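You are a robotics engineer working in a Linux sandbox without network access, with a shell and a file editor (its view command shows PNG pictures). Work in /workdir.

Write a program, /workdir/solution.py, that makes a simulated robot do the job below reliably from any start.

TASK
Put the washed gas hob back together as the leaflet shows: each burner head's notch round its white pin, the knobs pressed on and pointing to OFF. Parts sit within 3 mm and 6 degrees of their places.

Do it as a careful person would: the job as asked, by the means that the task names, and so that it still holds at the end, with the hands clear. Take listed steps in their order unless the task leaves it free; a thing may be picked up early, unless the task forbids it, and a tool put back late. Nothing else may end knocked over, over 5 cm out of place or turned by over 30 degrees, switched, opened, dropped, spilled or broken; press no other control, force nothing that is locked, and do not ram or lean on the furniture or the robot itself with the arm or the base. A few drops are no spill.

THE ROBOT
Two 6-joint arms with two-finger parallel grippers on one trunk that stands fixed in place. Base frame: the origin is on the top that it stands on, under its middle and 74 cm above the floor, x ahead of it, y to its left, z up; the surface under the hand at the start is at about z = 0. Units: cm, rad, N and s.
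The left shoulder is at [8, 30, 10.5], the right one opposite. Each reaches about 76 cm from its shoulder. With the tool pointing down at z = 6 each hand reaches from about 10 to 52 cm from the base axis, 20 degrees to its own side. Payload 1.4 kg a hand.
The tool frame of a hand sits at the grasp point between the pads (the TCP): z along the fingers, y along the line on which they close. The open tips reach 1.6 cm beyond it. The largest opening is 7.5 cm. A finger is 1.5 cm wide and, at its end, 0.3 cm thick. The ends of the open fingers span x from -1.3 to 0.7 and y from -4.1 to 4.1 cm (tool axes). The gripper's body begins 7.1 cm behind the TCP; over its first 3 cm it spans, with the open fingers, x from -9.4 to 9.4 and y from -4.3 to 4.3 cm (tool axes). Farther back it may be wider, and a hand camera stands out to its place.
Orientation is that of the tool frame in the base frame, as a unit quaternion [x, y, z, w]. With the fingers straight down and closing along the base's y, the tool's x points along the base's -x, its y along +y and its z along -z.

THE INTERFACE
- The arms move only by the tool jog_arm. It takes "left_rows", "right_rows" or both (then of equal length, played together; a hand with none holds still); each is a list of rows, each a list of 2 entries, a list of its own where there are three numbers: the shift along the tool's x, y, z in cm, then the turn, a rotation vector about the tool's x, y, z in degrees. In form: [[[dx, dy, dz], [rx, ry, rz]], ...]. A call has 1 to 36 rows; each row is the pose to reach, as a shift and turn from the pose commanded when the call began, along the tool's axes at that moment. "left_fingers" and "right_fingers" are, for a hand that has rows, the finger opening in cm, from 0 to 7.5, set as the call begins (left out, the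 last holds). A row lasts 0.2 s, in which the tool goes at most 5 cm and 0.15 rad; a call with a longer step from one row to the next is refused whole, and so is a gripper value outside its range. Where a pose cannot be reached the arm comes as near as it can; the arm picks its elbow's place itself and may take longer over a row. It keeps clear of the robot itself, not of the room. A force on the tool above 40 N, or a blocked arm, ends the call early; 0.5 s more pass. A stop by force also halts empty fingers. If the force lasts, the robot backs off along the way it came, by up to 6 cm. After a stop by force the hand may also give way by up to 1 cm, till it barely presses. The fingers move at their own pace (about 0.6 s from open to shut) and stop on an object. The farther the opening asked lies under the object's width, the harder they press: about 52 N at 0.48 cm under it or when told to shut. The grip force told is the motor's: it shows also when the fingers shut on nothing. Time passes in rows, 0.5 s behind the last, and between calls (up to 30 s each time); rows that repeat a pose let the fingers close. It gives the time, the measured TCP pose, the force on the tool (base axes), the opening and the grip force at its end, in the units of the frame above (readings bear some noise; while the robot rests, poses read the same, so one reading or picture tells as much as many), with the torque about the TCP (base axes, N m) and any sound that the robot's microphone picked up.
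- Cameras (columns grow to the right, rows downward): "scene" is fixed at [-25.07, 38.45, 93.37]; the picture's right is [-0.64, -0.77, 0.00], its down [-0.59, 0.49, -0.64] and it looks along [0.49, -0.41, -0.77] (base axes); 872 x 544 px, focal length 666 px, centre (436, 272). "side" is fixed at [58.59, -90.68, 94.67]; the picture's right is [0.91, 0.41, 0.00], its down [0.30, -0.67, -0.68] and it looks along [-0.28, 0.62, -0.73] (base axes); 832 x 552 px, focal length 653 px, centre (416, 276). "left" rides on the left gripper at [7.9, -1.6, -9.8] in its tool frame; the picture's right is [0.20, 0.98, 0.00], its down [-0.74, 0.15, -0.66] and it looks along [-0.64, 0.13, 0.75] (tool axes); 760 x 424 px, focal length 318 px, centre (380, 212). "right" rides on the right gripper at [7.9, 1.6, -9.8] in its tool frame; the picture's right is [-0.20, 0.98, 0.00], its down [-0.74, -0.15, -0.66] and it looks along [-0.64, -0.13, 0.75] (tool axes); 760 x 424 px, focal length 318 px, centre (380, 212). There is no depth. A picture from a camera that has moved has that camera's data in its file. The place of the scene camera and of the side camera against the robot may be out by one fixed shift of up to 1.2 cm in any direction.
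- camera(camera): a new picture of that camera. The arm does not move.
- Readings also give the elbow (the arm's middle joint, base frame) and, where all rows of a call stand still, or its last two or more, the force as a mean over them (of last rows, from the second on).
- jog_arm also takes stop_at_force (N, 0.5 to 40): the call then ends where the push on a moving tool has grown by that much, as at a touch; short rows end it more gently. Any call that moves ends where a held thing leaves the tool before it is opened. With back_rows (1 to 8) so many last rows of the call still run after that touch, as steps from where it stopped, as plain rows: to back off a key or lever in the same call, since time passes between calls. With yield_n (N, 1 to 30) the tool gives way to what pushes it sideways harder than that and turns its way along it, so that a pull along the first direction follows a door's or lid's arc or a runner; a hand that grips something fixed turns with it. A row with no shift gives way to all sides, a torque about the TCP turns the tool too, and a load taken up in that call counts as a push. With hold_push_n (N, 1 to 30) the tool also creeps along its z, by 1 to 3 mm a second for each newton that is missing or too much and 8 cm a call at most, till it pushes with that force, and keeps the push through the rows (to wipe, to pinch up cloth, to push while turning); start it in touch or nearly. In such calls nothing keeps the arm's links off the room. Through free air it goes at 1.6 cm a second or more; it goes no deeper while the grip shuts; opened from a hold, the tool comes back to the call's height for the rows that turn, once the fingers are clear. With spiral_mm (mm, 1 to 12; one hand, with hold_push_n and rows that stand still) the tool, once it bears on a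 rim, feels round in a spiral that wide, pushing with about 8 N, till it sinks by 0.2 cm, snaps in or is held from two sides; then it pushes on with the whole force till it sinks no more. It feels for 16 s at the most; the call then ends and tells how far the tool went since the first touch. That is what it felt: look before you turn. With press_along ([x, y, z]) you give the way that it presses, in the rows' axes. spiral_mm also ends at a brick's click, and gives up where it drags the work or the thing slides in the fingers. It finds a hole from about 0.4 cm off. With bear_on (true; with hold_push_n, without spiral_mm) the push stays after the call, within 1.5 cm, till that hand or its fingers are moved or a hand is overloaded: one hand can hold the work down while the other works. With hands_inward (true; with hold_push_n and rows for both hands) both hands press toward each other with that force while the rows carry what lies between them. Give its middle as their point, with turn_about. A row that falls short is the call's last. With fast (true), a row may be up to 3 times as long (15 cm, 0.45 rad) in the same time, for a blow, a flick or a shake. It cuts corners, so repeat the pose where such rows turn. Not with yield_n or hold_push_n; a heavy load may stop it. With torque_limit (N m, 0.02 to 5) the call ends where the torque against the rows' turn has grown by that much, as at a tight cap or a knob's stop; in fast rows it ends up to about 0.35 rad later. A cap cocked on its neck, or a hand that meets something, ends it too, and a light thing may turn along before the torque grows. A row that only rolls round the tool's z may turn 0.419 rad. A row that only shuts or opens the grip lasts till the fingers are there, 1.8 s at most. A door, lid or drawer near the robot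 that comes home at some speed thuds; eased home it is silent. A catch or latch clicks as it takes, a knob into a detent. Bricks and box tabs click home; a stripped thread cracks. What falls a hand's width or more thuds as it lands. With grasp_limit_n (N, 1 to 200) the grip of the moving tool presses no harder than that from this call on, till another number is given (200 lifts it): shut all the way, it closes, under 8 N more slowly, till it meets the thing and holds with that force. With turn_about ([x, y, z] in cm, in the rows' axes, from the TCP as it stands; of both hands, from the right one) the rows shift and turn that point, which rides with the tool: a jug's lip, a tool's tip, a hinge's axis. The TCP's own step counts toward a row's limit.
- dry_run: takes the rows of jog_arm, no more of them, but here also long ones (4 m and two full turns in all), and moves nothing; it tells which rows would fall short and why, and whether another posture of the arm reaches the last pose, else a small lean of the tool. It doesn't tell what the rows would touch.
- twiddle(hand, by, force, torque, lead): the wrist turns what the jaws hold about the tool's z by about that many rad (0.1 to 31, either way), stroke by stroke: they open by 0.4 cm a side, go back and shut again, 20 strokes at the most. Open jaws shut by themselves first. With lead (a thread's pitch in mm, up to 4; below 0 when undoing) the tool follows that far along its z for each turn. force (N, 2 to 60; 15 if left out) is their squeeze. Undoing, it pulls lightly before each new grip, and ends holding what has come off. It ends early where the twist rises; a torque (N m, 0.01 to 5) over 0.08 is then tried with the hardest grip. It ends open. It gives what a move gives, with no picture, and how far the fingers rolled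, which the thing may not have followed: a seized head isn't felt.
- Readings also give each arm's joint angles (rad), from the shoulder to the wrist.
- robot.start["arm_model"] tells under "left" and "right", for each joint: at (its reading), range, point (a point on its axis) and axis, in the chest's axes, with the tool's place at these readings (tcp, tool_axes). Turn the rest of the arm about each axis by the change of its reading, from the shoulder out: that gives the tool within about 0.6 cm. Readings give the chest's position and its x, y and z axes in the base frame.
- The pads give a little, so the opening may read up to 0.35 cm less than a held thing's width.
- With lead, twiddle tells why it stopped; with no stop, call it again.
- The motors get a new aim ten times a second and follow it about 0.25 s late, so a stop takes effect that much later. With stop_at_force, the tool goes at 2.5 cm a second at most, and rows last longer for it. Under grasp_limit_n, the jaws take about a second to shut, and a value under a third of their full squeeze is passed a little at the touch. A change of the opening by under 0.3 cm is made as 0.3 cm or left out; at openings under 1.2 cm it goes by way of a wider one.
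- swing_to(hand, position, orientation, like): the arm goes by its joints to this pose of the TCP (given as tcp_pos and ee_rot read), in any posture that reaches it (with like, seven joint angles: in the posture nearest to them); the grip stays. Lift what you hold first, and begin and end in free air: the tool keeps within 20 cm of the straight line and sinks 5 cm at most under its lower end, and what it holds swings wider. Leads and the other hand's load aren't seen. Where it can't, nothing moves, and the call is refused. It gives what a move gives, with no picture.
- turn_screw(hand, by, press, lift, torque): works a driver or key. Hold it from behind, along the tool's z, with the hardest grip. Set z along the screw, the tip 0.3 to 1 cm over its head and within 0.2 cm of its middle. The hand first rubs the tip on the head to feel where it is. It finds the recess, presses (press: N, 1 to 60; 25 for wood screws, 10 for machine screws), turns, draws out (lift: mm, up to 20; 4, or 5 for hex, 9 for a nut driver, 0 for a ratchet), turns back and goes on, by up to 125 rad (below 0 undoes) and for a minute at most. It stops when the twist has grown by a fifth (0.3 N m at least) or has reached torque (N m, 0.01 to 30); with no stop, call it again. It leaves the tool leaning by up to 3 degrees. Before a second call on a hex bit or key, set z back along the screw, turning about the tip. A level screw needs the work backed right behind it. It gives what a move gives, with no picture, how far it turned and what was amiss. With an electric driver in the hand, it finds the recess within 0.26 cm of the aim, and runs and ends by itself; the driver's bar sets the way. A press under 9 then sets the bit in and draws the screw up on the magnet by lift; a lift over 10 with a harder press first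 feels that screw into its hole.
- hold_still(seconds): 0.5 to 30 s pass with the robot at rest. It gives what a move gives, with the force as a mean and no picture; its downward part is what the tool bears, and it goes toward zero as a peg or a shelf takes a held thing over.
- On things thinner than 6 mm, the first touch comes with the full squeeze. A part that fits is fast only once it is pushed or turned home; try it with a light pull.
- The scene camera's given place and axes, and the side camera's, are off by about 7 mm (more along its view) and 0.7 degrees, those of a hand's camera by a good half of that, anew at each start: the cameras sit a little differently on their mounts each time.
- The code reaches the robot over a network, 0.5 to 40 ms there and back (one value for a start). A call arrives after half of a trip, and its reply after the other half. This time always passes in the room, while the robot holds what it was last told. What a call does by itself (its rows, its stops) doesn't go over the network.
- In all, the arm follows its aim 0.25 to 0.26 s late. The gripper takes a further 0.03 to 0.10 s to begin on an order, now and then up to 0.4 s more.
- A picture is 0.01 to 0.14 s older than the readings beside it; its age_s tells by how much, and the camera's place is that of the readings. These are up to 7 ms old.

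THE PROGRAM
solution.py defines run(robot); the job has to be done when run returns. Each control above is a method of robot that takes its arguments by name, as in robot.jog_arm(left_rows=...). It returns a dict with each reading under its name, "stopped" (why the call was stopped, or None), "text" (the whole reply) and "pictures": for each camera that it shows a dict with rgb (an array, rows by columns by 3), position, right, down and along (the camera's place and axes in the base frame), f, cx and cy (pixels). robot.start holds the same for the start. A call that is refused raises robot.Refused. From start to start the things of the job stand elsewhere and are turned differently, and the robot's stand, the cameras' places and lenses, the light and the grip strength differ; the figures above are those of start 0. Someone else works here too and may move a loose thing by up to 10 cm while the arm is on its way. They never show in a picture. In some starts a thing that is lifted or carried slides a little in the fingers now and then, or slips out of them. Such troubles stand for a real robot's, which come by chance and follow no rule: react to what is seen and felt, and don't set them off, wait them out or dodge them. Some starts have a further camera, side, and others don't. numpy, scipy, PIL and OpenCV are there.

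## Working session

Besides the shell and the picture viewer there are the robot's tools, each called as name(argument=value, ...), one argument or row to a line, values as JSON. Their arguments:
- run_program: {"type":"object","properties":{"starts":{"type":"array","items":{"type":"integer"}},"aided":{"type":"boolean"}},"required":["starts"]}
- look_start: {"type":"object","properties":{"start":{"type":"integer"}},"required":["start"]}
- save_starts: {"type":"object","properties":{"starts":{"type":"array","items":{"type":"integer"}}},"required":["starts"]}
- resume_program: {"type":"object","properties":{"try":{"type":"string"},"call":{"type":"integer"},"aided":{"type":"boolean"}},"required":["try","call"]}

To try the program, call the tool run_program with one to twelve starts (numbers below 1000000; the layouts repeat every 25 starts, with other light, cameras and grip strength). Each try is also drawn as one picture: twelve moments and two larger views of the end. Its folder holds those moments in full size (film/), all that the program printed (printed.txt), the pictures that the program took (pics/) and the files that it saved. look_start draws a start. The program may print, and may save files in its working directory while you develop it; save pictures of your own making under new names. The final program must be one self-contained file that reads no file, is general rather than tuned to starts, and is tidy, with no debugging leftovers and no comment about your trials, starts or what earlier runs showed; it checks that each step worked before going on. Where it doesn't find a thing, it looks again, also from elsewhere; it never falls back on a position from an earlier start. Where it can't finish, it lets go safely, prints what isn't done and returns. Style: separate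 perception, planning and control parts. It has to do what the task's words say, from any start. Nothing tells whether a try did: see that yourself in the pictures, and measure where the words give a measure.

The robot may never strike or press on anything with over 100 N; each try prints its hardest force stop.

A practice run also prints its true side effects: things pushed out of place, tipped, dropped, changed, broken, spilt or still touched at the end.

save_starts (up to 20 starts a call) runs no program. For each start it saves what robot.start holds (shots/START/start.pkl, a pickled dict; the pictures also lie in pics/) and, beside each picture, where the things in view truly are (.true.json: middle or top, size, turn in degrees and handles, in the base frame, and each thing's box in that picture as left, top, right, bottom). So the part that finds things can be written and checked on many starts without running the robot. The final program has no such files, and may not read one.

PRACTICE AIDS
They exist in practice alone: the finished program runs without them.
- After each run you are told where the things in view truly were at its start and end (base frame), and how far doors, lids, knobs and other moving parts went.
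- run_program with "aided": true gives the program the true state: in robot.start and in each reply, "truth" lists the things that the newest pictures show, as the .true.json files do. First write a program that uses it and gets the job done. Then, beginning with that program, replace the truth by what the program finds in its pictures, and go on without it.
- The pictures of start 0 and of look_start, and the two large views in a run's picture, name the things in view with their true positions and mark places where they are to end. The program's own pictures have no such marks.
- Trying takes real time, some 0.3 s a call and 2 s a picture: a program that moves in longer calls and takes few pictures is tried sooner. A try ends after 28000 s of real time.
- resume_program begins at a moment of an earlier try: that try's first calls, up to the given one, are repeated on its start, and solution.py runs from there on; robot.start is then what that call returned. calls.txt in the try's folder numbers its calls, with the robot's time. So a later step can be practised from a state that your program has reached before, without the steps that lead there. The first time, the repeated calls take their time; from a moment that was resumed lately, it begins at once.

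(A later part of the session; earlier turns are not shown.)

```bash
cd /workdir/dev; cat p8_control.py p9_job.py
```

```text
# ======================================================================================
# Control: one arm with soft joints
# ======================================================================================


class Mishap(Exception):
    """Something went otherwise than planned; the step can be tried again."""


class Hand:
    """Drives one arm by its joints.

    The joints are springs: to bear a load or to press, they are sent beyond the posture that they are to keep.
    Friction makes them stop some millimetres short. In fine moves the command therefore swings by DITHER, which
    keeps the joints loose and hardly moves the fingers. What they then still miss by is learned as their bias.
    """

    DITHER = np.array([13, -30, 24, -17, -12, 18]) / 1000
    STEP, TURN, FADE = 4.5, 0.145, 14

    def __init__(self, robot, side):
        self.robot, self.side, self.nominal = robot, side, Arm(robot.start, side)
        self.heard = ""
        self.note(robot.start)
        self.told_mount = inv(self.nominal.tool(self.q)) @ View(robot.start["pictures"][side]).told
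        self.mount, self.bias = self.told_mount, np.zeros(6)
        self.posture, self.aim = None, None
        self.load, self.held, self.hold = None, None, None

    def note(self, reply):
        """Takes the readings. The tool's place is given more finely than the joints, so it refines them."""
        self.q = self.nominal.joints(reply[self.side + "_joint angles"])
        self.refine(pose(reply[self.side + "_tcp_pos"], self.nominal.tool(self.q)[:3, :3]))
        self.opening = reply[self.side + "_gripper_width"]
        self.heard += str(reply.get("heard", ""))
        return reply

    def refine(self, tool):
        q = self.nominal.solve(tool)[0]
        if np.abs(q - self.q).max() < 0.03:
            self.q = q

    def picture(self):
        picture = self.robot.camera(camera=self.side)["pictures"][self.side]
        self.refine(View(picture).told @ inv(self.told_mount))
        return picture

    def aims(self, postures, push=0.0):
        """The commands that keep the joints at these postures while the load is borne, or pushed down on its seat."""
        aims = postures + self.bias
        if self.load:
            aims = aims + self.nominal.effort(postures, self.held[:3, 3], self.load.weight - push)
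        return np.clip(aims, self.nominal.low + 0.004, self.nominal.high - 0.004)

    def commanded(self):
        """The posture that the arm was last sent to. After a stop, it is sent to the one that it has."""
        if self.aim is None:
            self.posture, self.aim = self.q, self.aims(self.q)
            T = self.nominal.tool(self.aim)
            with contextlib.suppress(self.robot.Refused):
                self.note(self.robot.swing_to(hand=self.side, position=T[:3, 3].tolist(),
                                              orientation=Rotation.from_matrix(T[:3, :3]).as_quat().tolist(),
                                              like=self.nominal.reading(self.aim).tolist()))
        return self.posture

    def _strides(self, postures):
        """How many rows each step between the postures takes at full speed."""
        T = self.nominal.tool(postures)
        turned = Rotation.from_matrix(np.swapaxes(T[:-1, :3, :3], 1, 2) @ T[1:, :3, :3]).magnitude()
        return np.maximum(norm(np.diff(T[:, :3, 3], axis=0)) / self.STEP, turned / self.TURN) + 1e-9

    def _rows(self, aims):
        """The aims as rows. Their turns go on past a half turn rather than jump."""
        rows, turned = [], np.zeros(3)
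        for T in inv(self.nominal.tool(self.aim)) @ self.nominal.tool(aims):
            short = turn_vector(T)
            turned = min(short, short - 2 * np.pi * unit(short), key=lambda way: norm(way - turned))
            rows.append([T[:3, 3].tolist(), np.degrees(turned).tolist()])
        return {self.side + "_rows": rows}

    def play(self, postures, fingers=None, push=0.0):
        """Plays one row for each posture, or more where a step is too long for one."""
        self.commanded()
        aims = np.r_[[self.aim], self.aims(postures, push)]
        strides = self._strides(aims)
        aims = np.concatenate([np.linspace(a, b, int(n) + 2)[1:] for a, b, n in zip(aims, aims[1:], strides)])
        orders = {} if fingers is None else {self.side + "_fingers": float(fingers)}
        for chunk in np.array_split(aims, -(-len(aims) // (36 if strides.sum() < 20 else 21))):
            try:
                stopped = self.note(self.robot.jog_arm(**self._rows(chunk), **orders))["stopped"]
            except self.robot.Refused as refusal:
                stopped = refusal
            if stopped:
                self.aim = None
                raise Mishap(f"the {self.side} arm was stopped ({stopped})")
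            self.aim, orders = chunk[-1], {}
        self.posture = postures[-1]

    def follow(self, postures, speed=0.92, fingers=None):
        """Moves through the postures in straight joint moves, easing in and out."""
        legs = zip([self.commanded(), *postures], postures)
        fine = np.concatenate([np.linspace(a, b, int(np.abs(b - a).max() / 0.02) + 2) for a, b in legs])
        way = np.r_[0, np.cumsum(self._strides(fine))] / speed
        count = int(np.ceil(way[-1])) + (2 if way[-1] > 0.7 else 0)
        steps = np.minimum(1, np.minimum(np.arange(count) + 1, count - np.arange(count)) / 3 + 0.17)
        marks = np.cumsum(steps) / steps.sum() * way[-1]
        self.play(np.stack([np.interp(marks, way, column) for column in fine.T], 1), fingers)

    def can_follow(self, postures):
        """Asks the robot whether it would let the arm pass through the postures."""
        way = np.concatenate([np.linspace(a, b, 9)[1:] for a, b in zip([self.commanded(), *postures], postures)])
        try:
            return "fall short" not in self.robot.dry_run(**self._rows(way))["text"]
        except self.robot.Refused:
            return True

    def line(self, arm, goals, step):
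        """Postures that take the tool from goal to goal in straight lines."""
        tools = []
        for T, goal in zip([arm.tool(self.commanded()), *goals], goals):
            way = twist(inv(T) @ goal)
            count = int(max(norm(way[:3]) / step, norm(way[3:]) / 0.04)) + 1
            tools += [T @ from_twist(way * (k + 1) / count) for k in range(count)]
        postures, stretch = arm.solve(np.array(tools))
        if stretch.min() < 0.05 or arm.room(postures).min() < -0.01:
            raise Mishap(f"the {self.side} arm can't reach there")
        return postures

    def shake(self, postures, push=0.0):
        """Plays the postures with the dither, which fades out at the last of them. The push grows over the last ones."""
        rows = np.r_[postures, [postures[-1]] * self.FADE]
        swing = np.r_[0.6, np.ones(len(postures) - 1), np.linspace(1, 0, self.FADE)] * (-1) ** np.arange(len(rows))
        share = np.clip((np.arange(len(rows)) - len(postures) + 2) / 5, 0, 1)
        self.play(rows + swing[:, None] * self.DITHER, push=push * share)

    def glide(self, arm, *goals):
        """Moves the tool slowly and exactly through goals in free air."""
        postures = self.line(arm, goals, 0.35)
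        self.shake(postures)
        if (arm.tool(self.q) - goals[-1])[2, 3] < 0.3:
            self.bias = np.clip(self.bias + 0.6 * (postures[-1] - self.q), -0.025, 0.025)

    def press(self, force):
        """Pushes the load straight down with this force, or pulls it up, and eases off again. Returns what was heard."""
        push, self.heard = force * np.r_[np.linspace(0.1, 1, 10), [1] * 4, np.linspace(0.9, 0, 8)], ""
        self.play(np.array([self.commanded()] * len(push)), push=push)
        return self.heard

    def is_holding(self):
        return self.opening > 0.4 * self.hold.width

    def grip(self, opening):
        self.play(np.array([self.commanded()] * 2), opening)
# ======================================================================================
# The job
# ======================================================================================


class Job:
    """Finds the hob, then fetches and seats the parts in the leaflet's order."""

    SETBACKS = 12
    SURE = 0.66

    def __init__(self, robot):
        self.robot, self.scene = robot, Scene()
        for side in ("left", "right"):
            self.scene.add_hand(Hand(robot, side))
        self.hands = list(self.scene.hands.values())
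        self.fixed = [name for name in robot.start["pictures"] if name not in self.scene.hands]
        self.open_seats = [seat for step in STEPS for seat in step]
        self.busy, self.acquainted, self.failed = None, [], []
        self.ground, self.covered, self.lost_at = None, None, None

    # ---- Looking and moving

    def look(self, name):
        hand = self.scene.hands.get(name)
        return self.scene.view(name, hand.picture() if hand else self.robot.camera(camera=name)["pictures"][name])

    def reach(self, hand, posture, fingers=None):
        """Takes an arm to a posture, round all that is in the way. False if there is no such way."""
        planner = planner_for(self.scene, hand, max(hand.opening, fingers or 0))
        path = planner.path(hand.commanded(), posture)
        if path is None or not hand.can_follow(path):
            return False
        hand.bias = np.zeros(6)
        hand.follow(path, 0.65 if hand.load else 0.92, fingers)
        return True

    def move(self, hand, posture, fingers=None):
        if not self.reach(hand, posture, fingers):
            raise Mishap(f"the {hand.side} arm finds no free way")

    def rise(self, hand, height):
        """Lifts the tool straight up, by less if the arm doesn't reach so high."""
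        arm = self.scene.arm(hand)
        for share in (1, 0.7, 0.4):
            goal = shifted(arm.tool(hand.q), share * height * UP)
            q, stretch = arm.solve(goal)
            if stretch > 0.1 and arm.room(q) > 0:
                return hand.follow(hand.line(arm, [goal], 1.5), 0.35)

    def park(self, hand):
        if norm(hand.q - parked(hand)) > 0.1:
            self.move(hand, parked(hand))

    def engage(self, hand):
        """Makes a hand the one in use. The first time, it learns its arm's errors from looks at the hob."""
        for other in self.hands:
            if other is not hand:
                self.park(other)
        self.busy = hand
        if hand not in self.acquainted:
            self.acquainted.append(hand)
            postures, cameras = outlooks(self.scene, hand)
            corners = [(x, y, 0) for x in np.linspace(-11, 11, 4) for y in np.linspace(-17, 17, 5)]
            worth = prospect(cameras, apply(self.scene.hob.pose, corners)).mean(1)
            for roll in (-0.8, 0.8, 0):
                if self.reach(hand, postures[np.argmax(worth - 0.3 * np.abs(postures[:, 5] - roll))], 7.5):
                    self.scene.sight_hob(self.look(hand.side))

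    # ---- Finding things

    def prepare(self):
        """Draws the arms in, finds how the hands' cameras sit, and finds the hob and the parts."""
        for hand in self.hands:
            hand.follow([np.r_[hand.q[0], parked(hand)[1:]]])
            views = []
            for opening in (3.0, 7.5):
                hand.grip(opening)
                views.append(self.look(hand.side))
            mount = fit_mount(views)
            hand.mount = hand.mount if mount is None else mount
        for azimuth in (0, 40, -40):
            for hand in self.hands if azimuth else ():
                hand.follow([np.r_[rad(azimuth), parked(hand)[1:]]])
            for name in self.fixed + list(self.scene.hands):
                if not self.scene.hob:
                    self.scene.find_hob(self.look(name))
            if self.scene.hob:
                break
        else:
            raise Mishap("the hob is nowhere to be seen")
        grid = np.array(list(itertools.product(np.arange(-39, 33, 3.0), np.arange(-63, 64, 3.0), [1 - HOB_TOP])))
        self.ground = apply(self.scene.hob.pose, grid)
        self.ground = self.ground[self.scene.on_table(self.ground)]
        self.covered = np.zeros(len(self.ground))
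        self.overview()
        self.survey(self.missing, 8)

    def wanted(self):
        return [kind for kind in KINDS if any(seat.kind is kind for seat in self.open_seats)]

    def missing(self):
        """The kinds of which fewer parts have been found than are still needed."""
        return [kind for kind in KINDS
                if len(self.scene.parts(kind, self.SURE)) < sum(seat.kind is kind for seat in self.open_seats)]

    def comb(self, view):
        """Searches a view for the parts that are missing, and notes how much of the table it shows."""
        scene = self.scene
        scene.sight_hob(view)
        scene.search(view, self.missing())
        scene.views.append(view)
        points = apply(inv(scene.camera(view)), self.ground)
        shown = view.in_sight(points, scene.hiding(view)) * np.minimum(1, view.f / norm(points) / 10.5)
        self.covered = np.maximum(self.covered, shown)

    def overview(self):
        for hand in self.hands:
            self.park(hand)
        for name in self.fixed:
            self.comb(self.look(name))

    def survey(self, needed, looks):
        """Looks over the table with the hands' cameras for as long as `needed`, first where least has been seen."""
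        if not needed():
            return
        near, spread = (self.scene.hob.pose[:3, 3], 50) if self.lost_at is None else (self.lost_at, 16)
        weights = 0.03 + np.exp(-np.square(norm(self.ground - near) / spread))
        options = {hand: outlooks(self.scene, hand) for hand in self.hands}
        worth = {hand: prospect(cameras, self.ground) for hand, (_, cameras) in options.items()}
        for _ in range(looks):
            gains = {hand: np.maximum(worth[hand] - self.covered, 0) @ weights * (1.5 if hand is self.busy else 1)
                     for hand in self.hands}
            hand = max(gains, key=lambda each: gains[each].max())
            postures, best = options[hand][0], gains[hand].argmax()
            worth[hand][norm(postures - postures[best]) < 0.5] = 0
            self.engage(hand)
            if self.reach(hand, postures[best], 7.5):
                self.comb(self.look(hand.side))
            if not needed():
                return

    def lose(self, at):
        """A part isn't where it was: the table round there has to be looked over again."""
        self.lost_at = at
        self.covered[norm(self.ground - at) < 25] = 0

    def watch(self, hand, part):
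        """Takes a close look at a part."""
        view = self.look(hand.side)
        sighting = self.scene.sight_part(view, part)
        if sighting is None:
            self.lose(part.pose[:3, 3])
            self.scene.remove(part)
            self.comb(view)
            raise Mishap(f"the {part.kind.name} isn't where it was")
        return sighting

    def locate(self, kind):
        """A part of this kind whose place and turn are known from close by."""
        scene = self.scene
        if self.lost_at is not None:
            self.survey(lambda: kind in self.missing(), 5)
            self.lost_at = None
        if not scene.parts(kind, self.SURE):
            self.covered[:] = 0
            self.overview()
            self.survey(lambda: not scene.parts(kind, self.SURE), 10)
        if not scene.parts(kind):
            raise Mishap(f"no {kind.name} is to be seen")
        part = scene.parts(kind)[0]
        for hand, posture in () if part.examined else close_looks(scene, part, self.busy)[:40:8]:
            self.engage(hand)
            if self.reach(hand, posture, 7.5):
                self.watch(hand, part)
            if part.examined:
                break
        if not part.examined:
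            scene.remove(part)
            raise Mishap(f"what looked like a {kind.name} is out of reach")
        return part

    # ---- Handling parts

    def pick(self, grasp, part):
        """Takes up a part, looking before each move."""
        scene, hand, hold = self.scene, grasp.hand, grasp.hold
        self.engage(hand)
        self.failed.append((hand, grasp.origin @ hold.tool))
        self.move(hand, scene.arm(hand).solve(shifted(grasp.origin @ hold.tool, PICK_RISE * UP))[0], hold.opening)
        for level in (1.8 if hold.opening - hold.width < 1.5 else 0, 0, 0, 0):
            at = like(part.kind, self.watch(hand, part).pose, grasp.origin)
            moved = twist(inv(grasp.origin) @ at)
            if norm(moved[:3]) > 2 or norm(moved[3:]) > rad(15):
                self.failed.pop()
                raise Mishap(f"the {part.kind.name} has moved")
            arm, goal = scene.arm(hand), at @ hold.tool
            off = (arm.tool(hand.q) - goal)[:3, 3]
            if norm(off) < 0.2:
                break
            hand.glide(arm, shifted(goal, max(off[2], level) * UP), shifted(goal, level * UP))
        hand.grip(0)
        if abs(hand.opening - hold.width + 0.1) > min(0.5, hold.width * 0.7):
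            hand.grip(hold.opening)
            raise Mishap(f"the fingers didn't shut on the {part.kind.name}")
        scene.remove(part)
        hand.load, hand.held, hand.hold = part.kind, inv(arm.tool(hand.q)) @ at, hold
        self.rise(hand, PICK_RISE)
        self.check_load(hand)

    def check_load(self, hand):
        """Sees how the part sits in the fingers now."""
        view = self.look(hand.side)
        held = self.scene.sight_load(view) if hand.is_holding() else None
        if held is None:
            raise Mishap(f"the {hand.load.name} isn't seen in the fingers")
        hand.held = held
        return view

    def gauge(self, hand, place):
        """Looks at the held part and the hob. Gives the tool's pose that has the part at `place`, and how far off it is."""
        view = self.check_load(hand)
        sighting = self.scene.sight_hob(view)
        if sighting is None:
            raise Mishap("the hob doesn't show well")
        return sighting.pose @ place @ inv(hand.held), twist(inv(sighting.seen @ place) @ inv(hand.mount) @ hand.held)

    def bring(self, hand, frames, rise):
        """Carries the held part to above that one of these poses which suits the hand best, and returns it."""
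        tools = frames @ inv(hand.held)
        raised = poses(tools[:, :3, 3] + rise * UP, tools[:, :3, :3])
        planner = Planner(self.scene.arm(hand), obstacles(self.scene, hand), hand.opening + 1)
        costs = planner.rate(tools, -0.2) + planner.rate(raised, -0.2)
        for i in np.argsort(costs)[:9]:
            if np.isfinite(costs[i]) and self.reach(hand, planner.arm.solve(raised[i])[0]):
                return frames[i]
        raise Mishap(f"the {hand.load.name} can't be put there as it is held")

    def line_up(self, hand, place, level):
        """Brings the held part to `level` over its place on the hob. Returns the tool's pose that will seat it."""
        for count in range(5):
            goal, off = self.gauge(hand, place)
            if norm(off[:2]) < 0.08 + 0.03 * count and off[2] < level + 0.4 and norm(off[3:]) < rad(2):
                break
            hand.glide(self.scene.arm(hand), shifted(goal, max(off[2], level) * UP), shifted(goal, level * UP))
        return goal

    def insert(self, hand, seat):
        """Lets the held part down into its seat and sees that it went in. If not, it circles as it goes down again."""
        scene = self.scene
        place = inv(scene.hob.pose) @ self.bring(hand, scene.hob.pose @ seat.pose @ symmetries(seat.kind), seat.high)
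        for radius in (0, 0.12, 0.2, 0.3):
            goal = self.line_up(hand, place, seat.low)
            circle = [shifted(goal, (radius * np.cos(a), radius * np.sin(a), -0.3)) for a in np.arange(0, 12, 0.8)]
            goals = [shifted(goal, seat.low * UP), *(circle if radius else ()), shifted(goal, -0.15 * UP)]
            hand.shake(hand.line(scene.arm(hand), goals, 0.2), push=seat.kind.weight + 1)
            off = self.gauge(hand, place)[1]
            if off[2] < seat.entered:
                return place
            self.rise(hand, seat.low - off[2])
        raise Mishap(f"{seat.name} doesn't go in")

    def press_home(self, hand, seat, place):
        """Presses a knob on, harder each time, till it snaps home and stays there under a light pull."""
        for force in (19, 25, 31):
            if "snap" in hand.press(force) or force > 30:
                if "pop" not in hand.press(-4) and self.gauge(hand, place)[1][2] < 0.2:
                    return
        raise Mishap(f"{seat.name} doesn't go home")

    def release(self, hand):
        """Lets go of a part that rests on something, and rises clear of it."""
        kind, hand.load, hand.bias = hand.load, None, np.zeros(6)
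        hand.shake(hand.q[None])
        hand.grip(hand.hold.opening)
        self.rise(hand, PICK_RISE)
        return kind

    def put_down(self, hand, frames):
        """Sets the held part on the table, at one of these poses."""
        spot = self.bring(hand, frames, PICK_RISE)
        self.check_load(hand)
        goal = shifted(spot, -0.3 * UP) @ inv(hand.held)
        hand.shake(hand.line(self.scene.arm(hand), [goal], 0.35), push=hand.load.weight + 1)
        self.scene.add(self.release(hand), spot)

    def inspect(self, hand, seat, place):
        """Where on the hob the part lies that is to be at `place`; None if this look doesn't tell."""
        scene, view = self.scene, self.look(hand.side)
        hob = scene.sight_hob(view, [(seat.kind.shape, inv(scene.camera(view)) @ scene.hob.pose @ place)])
        if hob is None:
            return None
        sighting = measure(view, seat.kind, hob.seen @ place, 0.3, rad(4), rad(5), scene.hiding(view))
        return inv(hob.seen) @ sighting.seen if sighting.score > 0.4 else None

    def confirm(self, hand, seat, place):
        """Sees whether the part that was let go sits right. If it doesn't, it counts as loose again."""
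        scene = self.scene
        found = self.inspect(hand, seat, place)
        if found is None or not seat.fits(inv(place) @ found):
            part = scene.add(seat.kind, scene.hob.pose @ (place if found is None else found), astray=True)
            posture = next((posture for each, posture in close_looks(scene, part, hand) if each is hand), None)
            if posture is not None and self.reach(hand, posture, 7.5):
                scene.remove(part)
                found = self.inspect(hand, seat, place)
                part = scene.add(seat.kind, scene.hob.pose @ (place if found is None else found), astray=True)
            if found is None or not seat.fits(inv(place) @ found):
                raise Mishap(f"{seat.name} doesn't sit right")
            scene.remove(part)
        scene.placed.append((seat.kind.shape, found))
        self.open_seats.remove(seat)
        self.failed.clear()

    def serve(self, seats):
        """Brings one part a stage nearer to one of these seats."""
        part = self.locate(seats[0].kind)
        grasp, seat = plan_direct(self.scene, part, seats, self.busy, self.failed)
        for relay, cost in plan_relays(self.scene, part, seat, self.failed) if grasp.cost > 9 else ():
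            if cost + 3 < grasp.cost:
                self.pick(relay, part)
                return self.put_down(relay.hand, relay.goal @ symmetries(part.kind))
        if np.isinf(grasp.cost):
            part.examined = False
            raise Mishap(f"there is no way to bring the {part.kind.name} to its place")
        self.pick(grasp, part)
        place = self.insert(grasp.hand, seat)
        if seat.kind is KNOB:
            self.press_home(grasp.hand, seat, place)
        self.release(grasp.hand)
        self.confirm(grasp.hand, seat, place)

    # ---- When things go wrong

    def recover(self, hand):
        """Lifts the hand clear. What it still holds is laid on the table, and what it has dropped is looked for."""
        arm = self.scene.arm(hand)
        if hand.load and not hand.is_holding():
            self.lose((arm.tool(hand.q) @ hand.held)[:3, 3] * (1, 1, 0))
            hand.load = None
            self.look(hand.side)
        if arm.tool(hand.q)[2, 3] < 14:
            self.rise(hand, 6 if hand.load else PICK_RISE)
        if hand.load:
            spots = itertools.islice(free_spots(self.scene, hand.load, [hand], arm.tool(hand.q)[:3, 3]), 6)
            frames = [flat(*spot[:2], 0, rad(yaw)) for spot in spots for yaw in range(0, 360, 20)]
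            self.put_down(hand, np.reshape(frames, (-1, 4, 4)))

    def work(self):
        self.prepare()
        for step in STEPS:
            setbacks, troubled = 0, False
            while seats := [seat for seat in step if seat in self.open_seats]:
                try:
                    if troubled and self.busy:
                        self.recover(self.busy)
                    troubled = False
                    self.serve(seats)
                except Mishap as mishap:
                    setbacks, troubled = setbacks + 1, True
                    if setbacks > self.SETBACKS:
                        raise
                    print(f"Trying again: {mishap}.")
        for hand in self.hands:
            self.park(hand)


def run(robot):
    job = Job(robot)
    job.work()
```

```bash
cd /workdir/dev; cat dbg.py only.py tr rv.py ed.py build.py lib.py; ls ../ ; ls ../tries 2>/dev/null | tail -8
```

```text
import pickle,time,traceback
np.set_printoptions(suppress=True,linewidth=220,precision=2)
class Rec:
    def __init__(s,robot): s.r=robot; s.start=robot.start; s.Refused=robot.Refused; s.log=[]; s.t=0; s.truth=None; s.npic=0
    def __getattr__(s,n):
        f=getattr(s.r,n)
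        def g(**k):
            try: r=f(**k)
            except s.Refused as e:
                say('REFUSED',n,e); s.log.append((n,k,str(e))); raise
            s.t=r.get('t',s.t); s.truth=r.get('truth',s.truth); s.npic+=n=='camera'
            if r.get('stopped'): say('STOPPED',n,r['stopped'])
            for l in r['text'].split('\n'):
                if 'sound' in l or 'heard' in l or 'click' in l or 'thud' in l: say('SOUND',l)
            s.log.append((n,k,{a:({c:{x:y for x,y in p.items() if x!='rgb'} for c,p in b.items()} if a=='pictures' else b) for a,b in r.items()})); return r
        return g
_T0=time.time(); _R=None; _F=open('trace.txt','w'); _SNAP=[]
def say(*a):
    print('[%d c%d p%d t%.0f]'%(time.time()-_T0,len(_R.log),_R.npic,_R.t),*a,file=_F,flush=True)
def fmt(v): return '(%.2f %.2f %.2f | %.1f %.1f %.1f)'%(*v[:3],*np.degrees(v[3:]))
def hook(owner,name,before=None,after=None):
    f=getattr(owner,name) if owner else globals()[name]
    def g(*a,**k):
        if before: before(*a,**k)
        try: r=f(*a,**k)
        except Mishap as e:
            if not hasattr(e,'told'): e.told=1; say('MISHAP in',name,e)
            raise
        if after: after(r,*a,**k)
        return r
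    setattr(owner,name,g) if owner else globals().__setitem__(name,g)
def parts(sc): return ' '.join('%s%s(%.0f,%.0f)%.2f'%(p.kind.name[0],p.kind.family[:2],*p.pose[:2,3],p.merit) for p in sc.loose)
def sg(s): return s and 'sc %.2f n %d sur %.1f'%(s.score,s.fit.count,s.surprise)
hook(Job,'prepare',after=lambda r,j: say('hob',fmt(twist(j.scene.hob.pose))))
hook(Job,'comb',after=lambda r,j,v: say('comb',v.owner,parts(j.scene)))
hook(Job,'serve',lambda j,s: say('=== serve',s[0].name))
hook(Job,'move')
hook(Job,'reach',after=lambda r,j,h,p,*a: r or say('NO PATH',h.side,h.posture,p))
hook(Job,'recover',lambda j,h: say('RECOVER',h.side,h.load and h.load.name,'w',h.opening,'at',j.scene.arm(h).tool(h.q)[:3,3]))
hook(Hand,'press',lambda h,f: say('  press',f,np.round(h.nominal.effort(h.q,h.held[:3,3],-f),2)))
hook(Job,'inspect',after=lambda r,j,h,s,p: say('  inspect',r is not None and fmt(twist(inv(p)@r))))
hook(Job,'locate')
hook(Job,'engage',after=lambda r,j,h: say('engage',h.side,np.degrees(j.scene.estimate.of(h.side)[:6]),j.scene.estimate.of(h.side)[6:]))
hook(Job,'watch',after=lambda r,j,h,p: say('  watch',p.kind.name,sg(r),fmt(twist(r.pose)),'in tool',fmt(twist(h.mount@r.seen))[:20]))
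hook(Job,'pick',lambda j,g,p: say('pick',g.hand.side,'cost %.1f'%g.cost,'lean %.0f'%np.degrees(np.pi-tilt_of(g.hold.tool)),'at',g.hold.tool[:3,3],'open',g.hold.opening),
     lambda r,j,g,p: say('  held vs plan',fmt(twist(g.hold.tool@g.hand.held)),'width',g.hand.opening))
hook(Job,'gauge',after=lambda r,j,h,p: say('  gauge',fmt(r[1]),'lag',(h.nominal.tool(h.q)-h.nominal.tool(h.posture))[:3,3],'w',h.opening))
hook(Job,'insert',lambda j,h,s: say('insert',s.name))
hook(Job,'put_down',lambda j,h,s: say('put down',len(s),s[:1,:2,3]))
hook(Job,'confirm',after=lambda r,j,h,s,p: say('CONFIRMED',s.name,fmt(twist(inv(p)@j.scene.placed[-1][1]))))
hook(None,'measure',after=lambda r,v,k,e,*a: say('    measure',sg(r),fmt(twist(inv(e)@r.seen))))
hook(Scene,'sight_hob',after=lambda r,*a: say('    hob',sg(r)))
def snap(r,j,name):
    sc=j.scene
    _SNAP.append(dict(pic=_R.npic,call=len(_R.log),name=name,truth=_R.truth,camera=sc.camera(r),hob=sc.hob and sc.hob.pose,
        placed=[(next(k.name for k in KINDS if k.shape is s),T) for s,T in sc.placed],
        hand=name in sc.hands and dict(q=r.q,mount=r.mount,opening=r.opening,load=sc.hands[name].load and sc.hands[name].load.name,held=sc.hands[name].held,errors=sc.estimate.of(name))))
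hook(Job,'look',after=snap)
_run=run
def run(robot):
    global _R
    _R=Rec(robot)
    try: _run(_R)
    except Exception: say(traceback.format_exc()); print('EXC',traceback.format_exc()[-300:])
    finally: say('end'); pickle.dump((_R.log,_SNAP),open('log.pkl','wb'))
STEPS[:] = STEPS[-1:]
#!/bin/bash
# tr RUN [pattern-to-keep] [from] [count]
grep -v "measure\|hob sc\|engage" /workdir/runs/$1*/trace.txt | grep -E "${2:-.}" | tail -n +${3:-1} | head -n ${4:-60} | cut -c1-${W:-150}
from lib import *
KN={k.name:k for k in KINDS}
class Run:
    def __init__(s,name):
        s.dir=glob.glob(f'/workdir/runs/{name}*')[0]; s.log,s.snaps=pickle.load(open(s.dir+'/log.pkl','rb'))
        s.files=[f for f in sorted(glob.glob(s.dir+'/pics/*.png'),key=lambda f:int(os.path.basename(f).split('_')[0])) if not os.path.basename(f).startswith('000')]
        s.files=s.files[len(s.files)-len(s.snaps):]
    def view(s,p):
        sn=s.snaps[p-1]; v=View(loadpic(s.files[p-1])); h=sn['hand']
        if h: v.mount=h['mount']; v.blockers=[(shape,inv(h['mount'])@pose((0,sign*h['opening']/2,0))) for sign,shape in FINGERS.items()]+[(PALM,inv(h['mount']))]
        return v,sn
    def draw(s,p,extra=(),k=2,gamma=.7,hob=True):
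        v,sn=s.view(p); h=sn['hand']; W=inv(sn['camera']); items=list(extra)
        if h and h['load']: items.append((KN[h['load']].shape,inv(h['mount'])@h['held']))
        if hob and p<len(s.snaps) and sn['hob'] is not None:
            items+=[(HOB.shape,W@sn['hob'])]+[(KN[n].shape,W@sn['hob']@T) for n,T in sn['placed']]
        return overlay(v,[Edges(v,sh,T,[i for i in items if i[0] is not sh or i[1] is not T]).measure(2) for sh,T in items],k,gamma=gamma)
if __name__=='__main__':
    r=Run(sys.argv[1]); mode=sys.argv[2]; ps=list(map(int,sys.argv[3:]))
    if mode=='raw': crops([r.view(p)[0].rgb.astype(np.uint8)[::-1,::-1] for p in ps],cols=2)
    else: crops([r.draw(p,hob=mode=='hob')[::-1,::-1] for p in ps],cols=1)
def sub(f,a,b,n=1):
    s=open(f).read(); assert s.count(a)>=1,(f,a); open(f,'w').write(s.replace(a,b) if n==0 else s.replace(a,b,n))
def between(f,a,b,new):
    s=open(f).read(); i=s.index(a); j=s.index(b,i+1) if b else len(s); open(f,'w').write(s[:i]+new+s[j:])
import glob,sys
src=''.join(open(f).read().rstrip('\n')+'\n\n\n' for f in sorted(glob.glob('/workdir/dev/p[0-9]*_*.py')))
src=src.rstrip('\n')+'\n'
for extra in sys.argv[1:]: src+='\n\n'+open('/workdir/dev/'+extra).read()
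open('/workdir/solution.py','w').write(src); compile(src,'solution.py','exec'); print(len(src.splitlines()),'lines')
import json,pickle,glob,sys,os,time
PARTS=sorted(glob.glob('/workdir/dev/p[0-9]*_*.py'))
for _f in PARTS: exec(compile(open(_f).read(),_f,'exec'))
from dv import loadpic,crops,zoom,overlay
from tl2 import things as true_things
np.set_printoptions(suppress=True,linewidth=200,precision=2)
def start(n): return pickle.load(open(f'/workdir/shots/{n}/start.pkl','rb'))
NAMES={'spill ring':(RING,0),'pan support':(SUPPORT,45),'hob knob':(KNOB,90),'large burner head':(HEADS['large'],-90),'small burner head':(HEADS['small'],-90),'large burner cap':(CAPS['large'],0),'small burner cap':(CAPS['small'],0)}
def true_parts(ts):
    out=[]
    for t in ts:
        if t['name'] in NAMES:
            k,dy=NAMES[t['name']]; c=t['centre']
            if not any(k is k2 and np.hypot(T[0,3]-c[0],T[1,3]-c[1])<1 for k2,T in out): out.append((k,flat(c[0],c[1],0,rad(t['yaw']+dy))))
    return out
dev
pics
runs
shots
solution.py
start0
tl.py
```

```bash
cd /workdir/dev; ls ../runs | tail -12; ./tr 016_start0 "serve|pick|insert|MISHAP|CONFIRM|RECOVER|put down|end" 1 80; ls ../runs/016_start0*
```

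```text
012_start0
013_start0
013_start2
014_start0
015_start0
015_start3
016_start0
016_start1
016_start2
016_start3
016_start4
016_start5
[35 c19 p7 t18] === serve the large burner's spill ring
[49 c31 p11 t40] pick right cost 1.2 lean 20 at [-0.04  5.78  1.97] open 2.2
[68 c49 p16 t65] MISHAP in pick the fingers didn't shut on the spill ring
[68 c49 p16 t65] RECOVER right None w 2.16 at [29.01  8.35  1.92]
[69 c50 p16 t66] === serve the large burner's spill ring
[69 c50 p16 t66] pick right cost 1.2 lean 20 at [-0.04 -5.78  1.97] open 2.2
[82 c60 p20 t83] insert the small burner's spill ring
[112 c73 p25 t111] CONFIRMED the small burner's spill ring (0.04 -0.11 -0.02 | -0.2 -0.1 -0.0)
[112 c73 p25 t111] === serve the large burner's spill ring
[115 c76 p26 t113] pick right cost 1.0 lean 15 at [-0.01 -5.78  1.95] open 2.2
[124 c84 p29 t124] insert the large burner's spill ring
[155 c97 p34 t154] CONFIRMED the large burner's spill ring (0.07 -0.08 -0.02 | -0.2 0.0 -0.0)
[155 c97 p34 t154] === serve the large burner head
[161 c100 p35 t157] pick right cost 3.3 lean 15 at [ 0.01 -0.    2.75] open 7.5
[176 c110 p39 t178] insert the large burner head
[214 c124 p44 t212] CONFIRMED the large burner head (-0.04 0.03 0.01 | 0.1 -0.0 0.6)
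[214 c124 p44 t212] === serve the small burner head
[219 c127 p45 t216] pick right cost 1.0 lean 10 at [-0.02 -0.    2.72] open 6.6
[230 c135 p48 t231] insert the small burner head
[251 c146 p52 t253] CONFIRMED the small burner head (0.03 0.08 0.03 | 0.1 0.1 -0.1)
[251 c146 p52 t253] === serve the large burner cap
[254 c149 p53 t256] pick right cost 1.3 lean 20 at [-0.04  0.    1.97] open 7.5
[262 c157 p56 t267] insert the large burner cap
[285 c168 p60 t287] CONFIRMED the large burner cap (0.01 -0.10 -0.04 | 0.2 -0.2 -0.0)
[285 c168 p60 t287] === serve the small burner cap
[289 c171 p61 t292] pick right cost 1.6 lean 30 at [-0.27  0.    1.98] open 6.6
[301 c181 p65 t307] insert the small burner cap
[330 c194 p70 t335] CONFIRMED the small burner cap (-0.01 -0.06 -0.08 | 0.0 0.2 -0.0)
[330 c194 p70 t335] === serve the large burner's pan support
[339 c199 p71 t342] pick left cost 2.8 lean 40 at [ 3.69 -0.    6.3 ] open 2.8
[350 c207 p74 t356] insert the large burner's pan support
[543 c265 p98 t531] MISHAP in insert the large burner's pan support doesn't go in
[543 c265 p98 t531] RECOVER left pan support w 0.78 at [40.93 -9.75 13.58]
[545 c266 p98 t533] put down 72 [[38. 30.]]
[559 c273 p99 t551] === serve the large burner's pan support
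[562 c276 p100 t552] pick left cost 2.7 lean 40 at [ 3.69 -0.    6.3 ] open 2.8
[571 c284 p103 t565] insert the large burner's pan support
[790 c341 p127 t747] MISHAP in insert the large burner's pan support doesn't go in
[790 c341 p127 t747] RECOVER left pan support w 0.78 at [40.87 -9.62 13.02]
[794 c342 p127 t749] put down 72 [[38. 30.]]
[808 c349 p128 t767] === serve the large burner's pan support
[810 c352 p129 t768] pick left cost 4.6 lean 55 at [2.4  0.   6.17] open 2.8
[820 c360 p132 t780] insert the large burner's pan support
[825 c363 p133 t785] MISHAP in gauge the hob doesn't show well
[825 c363 p133 t785] RECOVER left pan support w 0.77 at [ 44.59 -13.61  18.66]
[827 c363 p133 t785] put down 72 [[38. 30.]]
[847 c370 p134 t806] === serve the large burner's pan support
[850 c373 p135 t808] pick left cost 4.5 lean 45 at [ 5.8  -0.    6.26] open 2.8
[859 c381 p138 t819] insert the large burner's pan support
[1096 c439 p162 t1004] MISHAP in insert the large burner's pan support doesn't go in
[1096 c439 p162 t1004] RECOVER left pan support w 0.78 at [39.34 -8.3  12.95]
[1099 c440 p162 t1006] put down 72 [[38. 30.]]
[1120 c447 p163 t1024] === serve the large burner's pan support
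[1126 c450 p164 t1026] pick left cost 3.1 lean 45 at [ 3.8  -0.    6.26] open 2.8
[1139 c458 p167 t1040] insert the large burner's pan support
[1404 c516 p191 t1241] MISHAP in insert the large burner's pan support doesn't go in
[1404 c516 p191 t1241] RECOVER left pan support w 0.78 at [40.58 -9.73 13.17]
[1407 c517 p191 t1243] put down 72 [[38. 30.]]
[1422 c524 p192 t1261] === serve the large burner's pan support
[1425 c527 p193 t1263] pick left cost 5.5 lean 60 at [ 4.09 -0.    6.11] open 2.8
[1433 c535 p196 t1275] insert the large burner's pan support
[1672 c593 p220 t1470] MISHAP in insert the large burner's pan support doesn't go in
[1672 c593 p220 t1470] RECOVER left pan support w 0.78 at [40.05 -9.5  12.81]
[1675 c594 p220 t1472] put down 72 [[38. 30.]]
[1695 c601 p221 t1491] === serve the large burner's pan support
[1701 c604 p222 t1493] pick left cost 3.1 lean 40 at [ 3.69 -0.    6.3 ] open 2.8
[1712 c612 p225 t1507] insert the large burner's pan support
[1941 c670 p249 t1699] MISHAP in insert the large burner's pan support doesn't go in
[1941 c670 p249 t1699] RECOVER left pan support w 0.78 at [40.64 -9.87 13.15]
[1945 c671 p249 t1701] put down 72 [[38. 30.]]
[1962 c678 p250 t1719] === serve the large burner's pan support
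[1967 c681 p251 t1721] pick right cost 6.0 lean 60 at [ 4.09 -0.    6.11] open 2.8
[1981 c691 p254 t1741] insert the small burner's pan support
[2054 c709 p261 t1797] CONFIRMED the small burner's pan support (0.21 -0.08 -0.07 | 0.1 0.4 0.5)
[2054 c709 p261 t1797] === serve the large burner's pan support
[2062 c712 p262 t1804] pick right cost 1.3 lean 25 at [ 3.36 -0.    6.33] open 2.8
[2072 c720 p265 t1817] insert the large burner's pan support
[2130 c735 p271 t1857] CONFIRMED the large burner's pan support (0.14 0.01 -0.02 | -0.0 0.2 0.0)
[2130 c735 p271 t1857] === serve the left knob
[2136 c738 p272 t1863] pick right cost 4.4 lean 0 at [0.06 0.03 1.67] open 5.2
calls.txt
film
film.png
log.pkl
pics
printed.txt
solution.py
trace.txt
```

View /workdir/start0/pics/000_scene.png

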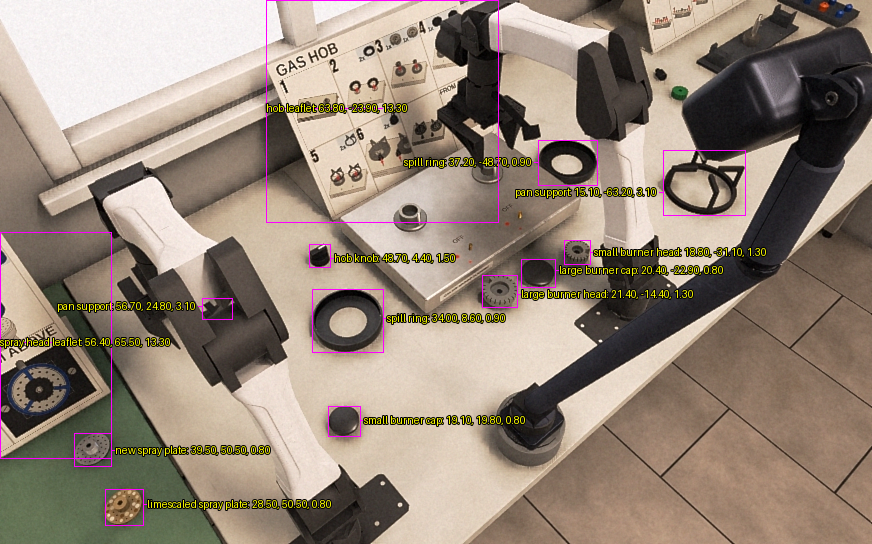

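```bash
cd /workdir/dev; ./tr 016_start0 "gauge|insert" 1 75 | cut -d']' -f2
```

```text
 insert the small burner's spill ring
   gauge (0.12 0.31 4.43 | -0.6 0.8 0.1) lag [0.07 0.1  0.04
   gauge (0.13 -0.02 1.17 | 0.4 -0.3 0.0) lag [ 0.13 -0.01  0.13
   gauge (-0.05 -0.11 0.95 | 0.0 0.4 -0.2) lag [-0.1  -0.01 -0.03
   gauge (0.02 -0.06 -0.04 | -0.2 -0.4 0.0) lag [ 0.02 -0.17  0.01
 insert the large burner's spill ring
   gauge (-0.39 -0.41 4.50 | -0.2 1.2 -0.1) lag [-0.33 -0.24  0.12
   gauge (0.07 0.14 1.10 | 0.2 -1.1 0.1) lag [0.1  0.04 0.12
   gauge (-0.11 0.03 1.01 | 0.2 -0.0 0.2) lag [-0.03 -0.    0.02
   gauge (0.10 -0.07 0.02 | 0.2 0.4 0.2) lag [ 0.04 -0.07  0.07
 insert the large burner head
   gauge (0.68 -0.06 3.04 | -0.5 -0.5 1.0) lag [-0.43 -0.06  0.25
   gauge (-0.12 0.14 1.53 | -0.1 -0.0 0.0) lag [ 0.03 -0.05  0.02
   gauge (-0.04 -0.01 1.53 | -0.2 0.0 -0.3) lag [0.02 0.02 0.04
   gauge (-0.06 0.01 0.02 | -0.1 0.1 0.3) lag [ 0.06 -0.    0.12
 insert the small burner head
   gauge (0.10 0.20 3.05 | -0.1 0.2 0.2) lag [-0.12 -0.14  0.21
   gauge (-0.01 -0.02 1.54 | -0.0 -0.1 -0.1) lag [-0.01 -0.11  0.05
   gauge (0.01 0.03 0.05 | 0.0 0.2 -0.0) lag [-0.02  0.01  0.16
 insert the large burner cap
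   gauge (-0.61 0.07 2.52 | 0.0 0.6 -0.2) lag [-0.51 -0.24  0.13
   gauge (-0.09 -0.04 1.14 | 0.2 -0.1 0.1) lag [-0.09 -0.06  0.13
   gauge (-0.03 -0.07 0.24 | -0.1 -0.4 0.3) lag [ 0.01 -0.06  0.38
 insert the small burner cap
   gauge (0.05 -0.01 2.18 | 0.0 1.6 0.1) lag [-0.08 -0.16 -0.2 
   gauge (-0.12 -0.15 1.05 | -0.2 -0.1 -0.4) lag [-0.06 -0.05  0.11
   gauge (-0.07 -0.04 0.86 | 0.3 0.1 -0.0) lag [-0.08 -0.06 -0.09
   gauge (0.02 -0.06 0.11 | 0.1 -0.6 0.2) lag [ 0.05 -0.04  0.22
 insert the large burner's pan support
   gauge (0.27 -0.22 6.94 | -0.2 0.5 -0.0) lag [0.03 0.28 0.9 
   gauge (-0.69 0.10 2.93 | -0.1 1.6 -0.3) lag [ 0.25 -0.35  0.67
   gauge (-0.73 0.11 3.06 | 0.2 1.4 -0.1) lag [ 0.38 -0.41  0.79
   gauge (-0.37 -0.05 3.04 | 0.1 1.1 -0.1) lag [ 0.19 -0.16  0.72
   gauge (-0.60 0.11 2.93 | 0.1 1.2 -0.1) lag [ 0.34 -0.34  0.67
   gauge (-0.80 -0.07 1.84 | 0.1 1.1 0.3) lag [ 0.44 -0.38  1.6 
   gauge (-0.84 -0.07 2.09 | 0.1 1.1 0.4) lag [ 0.12 -0.13  0.1 
   gauge (-0.44 0.09 2.69 | 0.0 0.8 -0.3) lag [ 0.19 -0.21  0.42
   gauge (-0.70 -0.00 3.00 | 0.1 1.3 -0.2) lag [ 0.36 -0.4   0.7 
   gauge (-0.55 0.02 3.05 | 0.0 1.4 -0.1) lag [ 0.27 -0.29  0.76
   gauge (-0.49 0.13 3.03 | 0.1 1.3 -0.3) lag [ 0.2  -0.29  0.74
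   gauge (-1.34 -0.04 2.05 | -0.1 3.0 0.3) lag [ 0.67 -0.65  1.69
   gauge (-1.44 -0.04 2.10 | -0.0 3.0 0.2) lag [ 0.14 -0.11  0.13
   gauge (-0.29 -0.03 2.54 | 0.1 0.2 0.1) lag [ 0.16 -0.18  0.28
   gauge (-0.45 0.16 2.65 | 0.0 1.1 -0.1) lag [ 0.21 -0.29  0.44
   gauge (-0.42 -0.01 2.76 | 0.0 0.7 -0.1) lag [ 0.22 -0.26  0.49
   gauge (-0.51 0.12 2.99 | 0.0 1.1 -0.2) lag [ 0.22 -0.33  0.7 
   gauge (-1.22 -0.06 1.99 | 0.2 2.1 0.4) lag [ 0.69 -0.6   1.67
   gauge (-1.60 -0.05 2.68 | 0.3 2.7 0.3) lag [ 0.24 -0.3   0.66
   gauge (-0.37 0.15 2.55 | -0.0 0.2 -0.1) lag [ 0.24 -0.22  0.29
   gauge (-0.44 -0.02 2.71 | -0.1 0.7 0.1) lag [ 0.22 -0.29  0.47
   gauge (-0.42 0.08 2.78 | 0.0 1.1 -0.2) lag [ 0.18 -0.29  0.54
   gauge (-0.25 0.00 2.68 | -0.1 0.2 -0.1) lag [ 0.09 -0.18  0.43
   gauge (-1.31 0.04 2.12 | -0.1 3.5 0.4) lag [ 0.66 -0.61  1.7 
 MISHAP in insert the large burner's pan support doesn't go in
 insert the large burner's pan support
   gauge (-0.18 -0.15 7.33 | 0.3 1.2 -0.2) lag [0.16 0.02 1.02
   gauge (-0.65 0.08 3.31 | -0.0 2.0 -0.3) lag [ 0.32 -0.32  0.95
   gauge (-0.41 -0.01 2.99 | 0.0 1.3 -0.1) lag [ 0.24 -0.19  0.71
   gauge (-0.57 -0.04 2.90 | 0.1 1.4 0.1) lag [ 0.29 -0.29  0.6 
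   gauge (-0.34 -0.03 2.87 | -0.0 0.9 -0.1) lag [ 0.21 -0.13  0.6 
   gauge (-0.76 -0.02 1.77 | -0.0 0.8 0.0) lag [ 0.38 -0.37  1.59
   gauge (-0.93 0.00 2.49 | 0.0 0.9 0.1) lag [ 0.23 -0.24  0.44
   gauge (-0.65 -0.03 2.97 | 0.1 1.5 0.0) lag [ 0.35 -0.3   0.7 
   gauge (-0.59 0.01 3.03 | -0.0 1.3 0.0) lag [ 0.29 -0.3   0.73
   gauge (-0.47 0.16 3.01 | 0.0 1.3 -0.3) lag [ 0.23 -0.33  0.7 
   gauge (-0.43 0.16 3.00 | 0.0 1.3 -0.2) lag [ 0.12 -0.24  0.7 
   gauge (-1.33 -0.05 2.00 | -0.1 2.4 0.1) lag [ 0.74 -0.64  1.63
   gauge (-1.32 -0.04 2.09 | -0.2 2.3 0.2) lag [ 0.06 -0.15  0.14
   gauge (-0.43 -0.04 2.37 | 0.1 1.1 -0.3) lag [ 0.18 -0.2   0.15
   gauge (-0.27 0.12 2.74 | 0.1 0.6 -0.0) lag [ 0.15 -0.19  0.48
   gauge (-0.37 0.02 2.91 | -0.0 0.8 -0.1) lag [ 0.17 -0.23  0.66
   gauge (-0.53 0.04 3.11 | 0.2 0.9 -0.0) lag [ 0.32 -0.28  0.81
   gauge (-1.22 -0.15 2.03 | -0.5 2.6 0.1) lag [ 0.67 -0.51  1.69
   gauge (-1.20 -0.16 2.23 | -0.5 2.4 0.2) lag [ 0.04 -0.13  0.26
   gauge (-0.27 0.07 2.41 | 0.0 0.3 0.1) lag [ 0.16 -0.18  0.18
```

```bash
cd /workdir/dev; cat k6.py; sed -n 1,40p k5.py; python3 - <<'E'
import pickle
log,_=pickle.load(open('/workdir/runs/016_start0/log.pkl','rb'))
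print(log[212][2]['text'])
E
```

```text
from rv import *
D=pickle.load(open('/tmp/D.pkl','rb'))
for run in sorted({d['run'] for d in D}):
    for s in ('left','right'):
        X=np.array([d['dq'] for d in D if d['run']==run and d['side']==s and not d['load']])*1000
        if len(X): print(run,s,len(X),X.mean(0).round(),X.std(0).round())
LOW={'ring':.9,'head':2.55,'cap':3.9,'support':2.15,'knob':1.6}
for k in KINDS:
    S=[d for d in D if d['load']==k.name and d['z']>LOW[k.family]]
    w=[ (d['dq'][1:3]*80).sum()/d['lev'][1:3].sum() for d in S]; w3=sum(d['dq'][3]*10*d['lev'][3] for d in S)/sum(d['lev'][3]**2 for d in S)
    print(k.name,len(S),np.median(w).round(2),np.std(w).round(2),w3.round(2))
X=[d for d in D if d['run']=='016_start5' and d['side']=='right' and not d['load']]
for d in X[:14]: print(d['pic'],d['q'],(d['dq']*1000).round())
from rv import *
def collect(name,n0):
    r=Run(name); st=start(n0%25); arms={s:Arm(st,s) for s in ('left','right')}; cmd={}; by={sn['call']:sn for sn in r.snaps}; out=[]
    for i,(n,k,rep) in enumerate(r.log):
        if isinstance(rep,str): continue
        if n=='swing_to': cmd[k['hand']]=pose(k['position'],Rotation.from_quat(k['orientation']).as_matrix())
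        if n=='jog_arm':
            for s in arms:
                if s+'_rows' in k:
                    a=k[s+'_rows'][-1]; cmd[s]=cmd[s]@from_twist(np.r_[a[0],rad(a[1])]); arm=arms[s]
                    aim=arm.solve(cmd[s])[0]; q=arm.joints(rep[s+'_joint angles']); q=arm.solve(pose(rep[s+'_tcp_pos'],arm.tool(q)[:3,:3]))[0]
                    R=np.array([np.r_[x[0],x[1]] for x in k[s+'_rows']]); dith=len(R)>=14 and np.all(np.diff(np.sign(np.diff(R[-8:-2,4])))!=0)
                    sn=by.get(i+2)
                    if dith and sn and sn['hand']:
                        h=sn['hand']; p=h['held'][:3,3] if h['load'] else np.zeros(3)
                        z=(inv(sn['hob'])@sn['camera']@inv(h['mount'])@h['held'])[2,3] if h['load'] else 9
                        out.append(dict(run=name,pic=sn['pic'],side=s,load=h['load'],dq=aim-q,lev=arm.effort(q,p,1.0)*arm.STIFFNESS/100,z=z,q=q))
    return out
if __name__=='__main__':
    D=[d for s in range(6) for d in collect(f'016_start{s}',s)]
    pickle.dump(D,open('/tmp/D.pkl','wb'))
    S=[d for d in D if d['load']=='pan support' and d['z']>2.15]
    last=None
    for d in S:
        key=(d['run'],d['side'],tuple(np.round(d['lev'],1)))
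        if key!=last: print(d['run'],d['pic'],d['side'],'lev',d['lev'],'dq',np.round(d['dq']*1000),'W/K*1e3',np.round(d['dq']/d['lev']*1000)[1:5])
        last=key
t: 372.6
left_tcp_pos: [40.47, -8.62, 14.19]
left_ee_rot: [0.347, 0.877, -0.13, 0.307]
left_contact_force: [-0.8, -0.1, -3.7]
left_moment: [0.11, 0.14, 0.03]
left_gripper_width: 0.78
left_finger_force: 52.3
left_joint angles: [0.85, 0.515, 0.0, 1.21, 0.74, 1.618, 0.08]
left_elbow: [15.9, 18.71, 33.5]
right_tcp_pos: [15.13, -37.77, 14.51]
right_ee_rot: [0.338, 0.929, -0.052, 0.143]
right_contact_force: [0.8, -0.6, 0.6]
right_moment: [-0.01, -0.03, -0.01]
right_gripper_width: 6.61
right_finger_force: 0.2
right_joint angles: [-0.705, -0.698, 0.0, 2.185, 1.347, 1.567, -0.007]
right_elbow: [-5.39, -20.29, 30.7]
left joints allow a turn about the tool's z of: [2.094, -1.92]
chest position: [0.01, -0.0, 10.5]
chest axes: [[1.0, 0.0, -0.0001], [0.0, 1.0, 0.0], [0.0001, 0.0, 1.0]]
```

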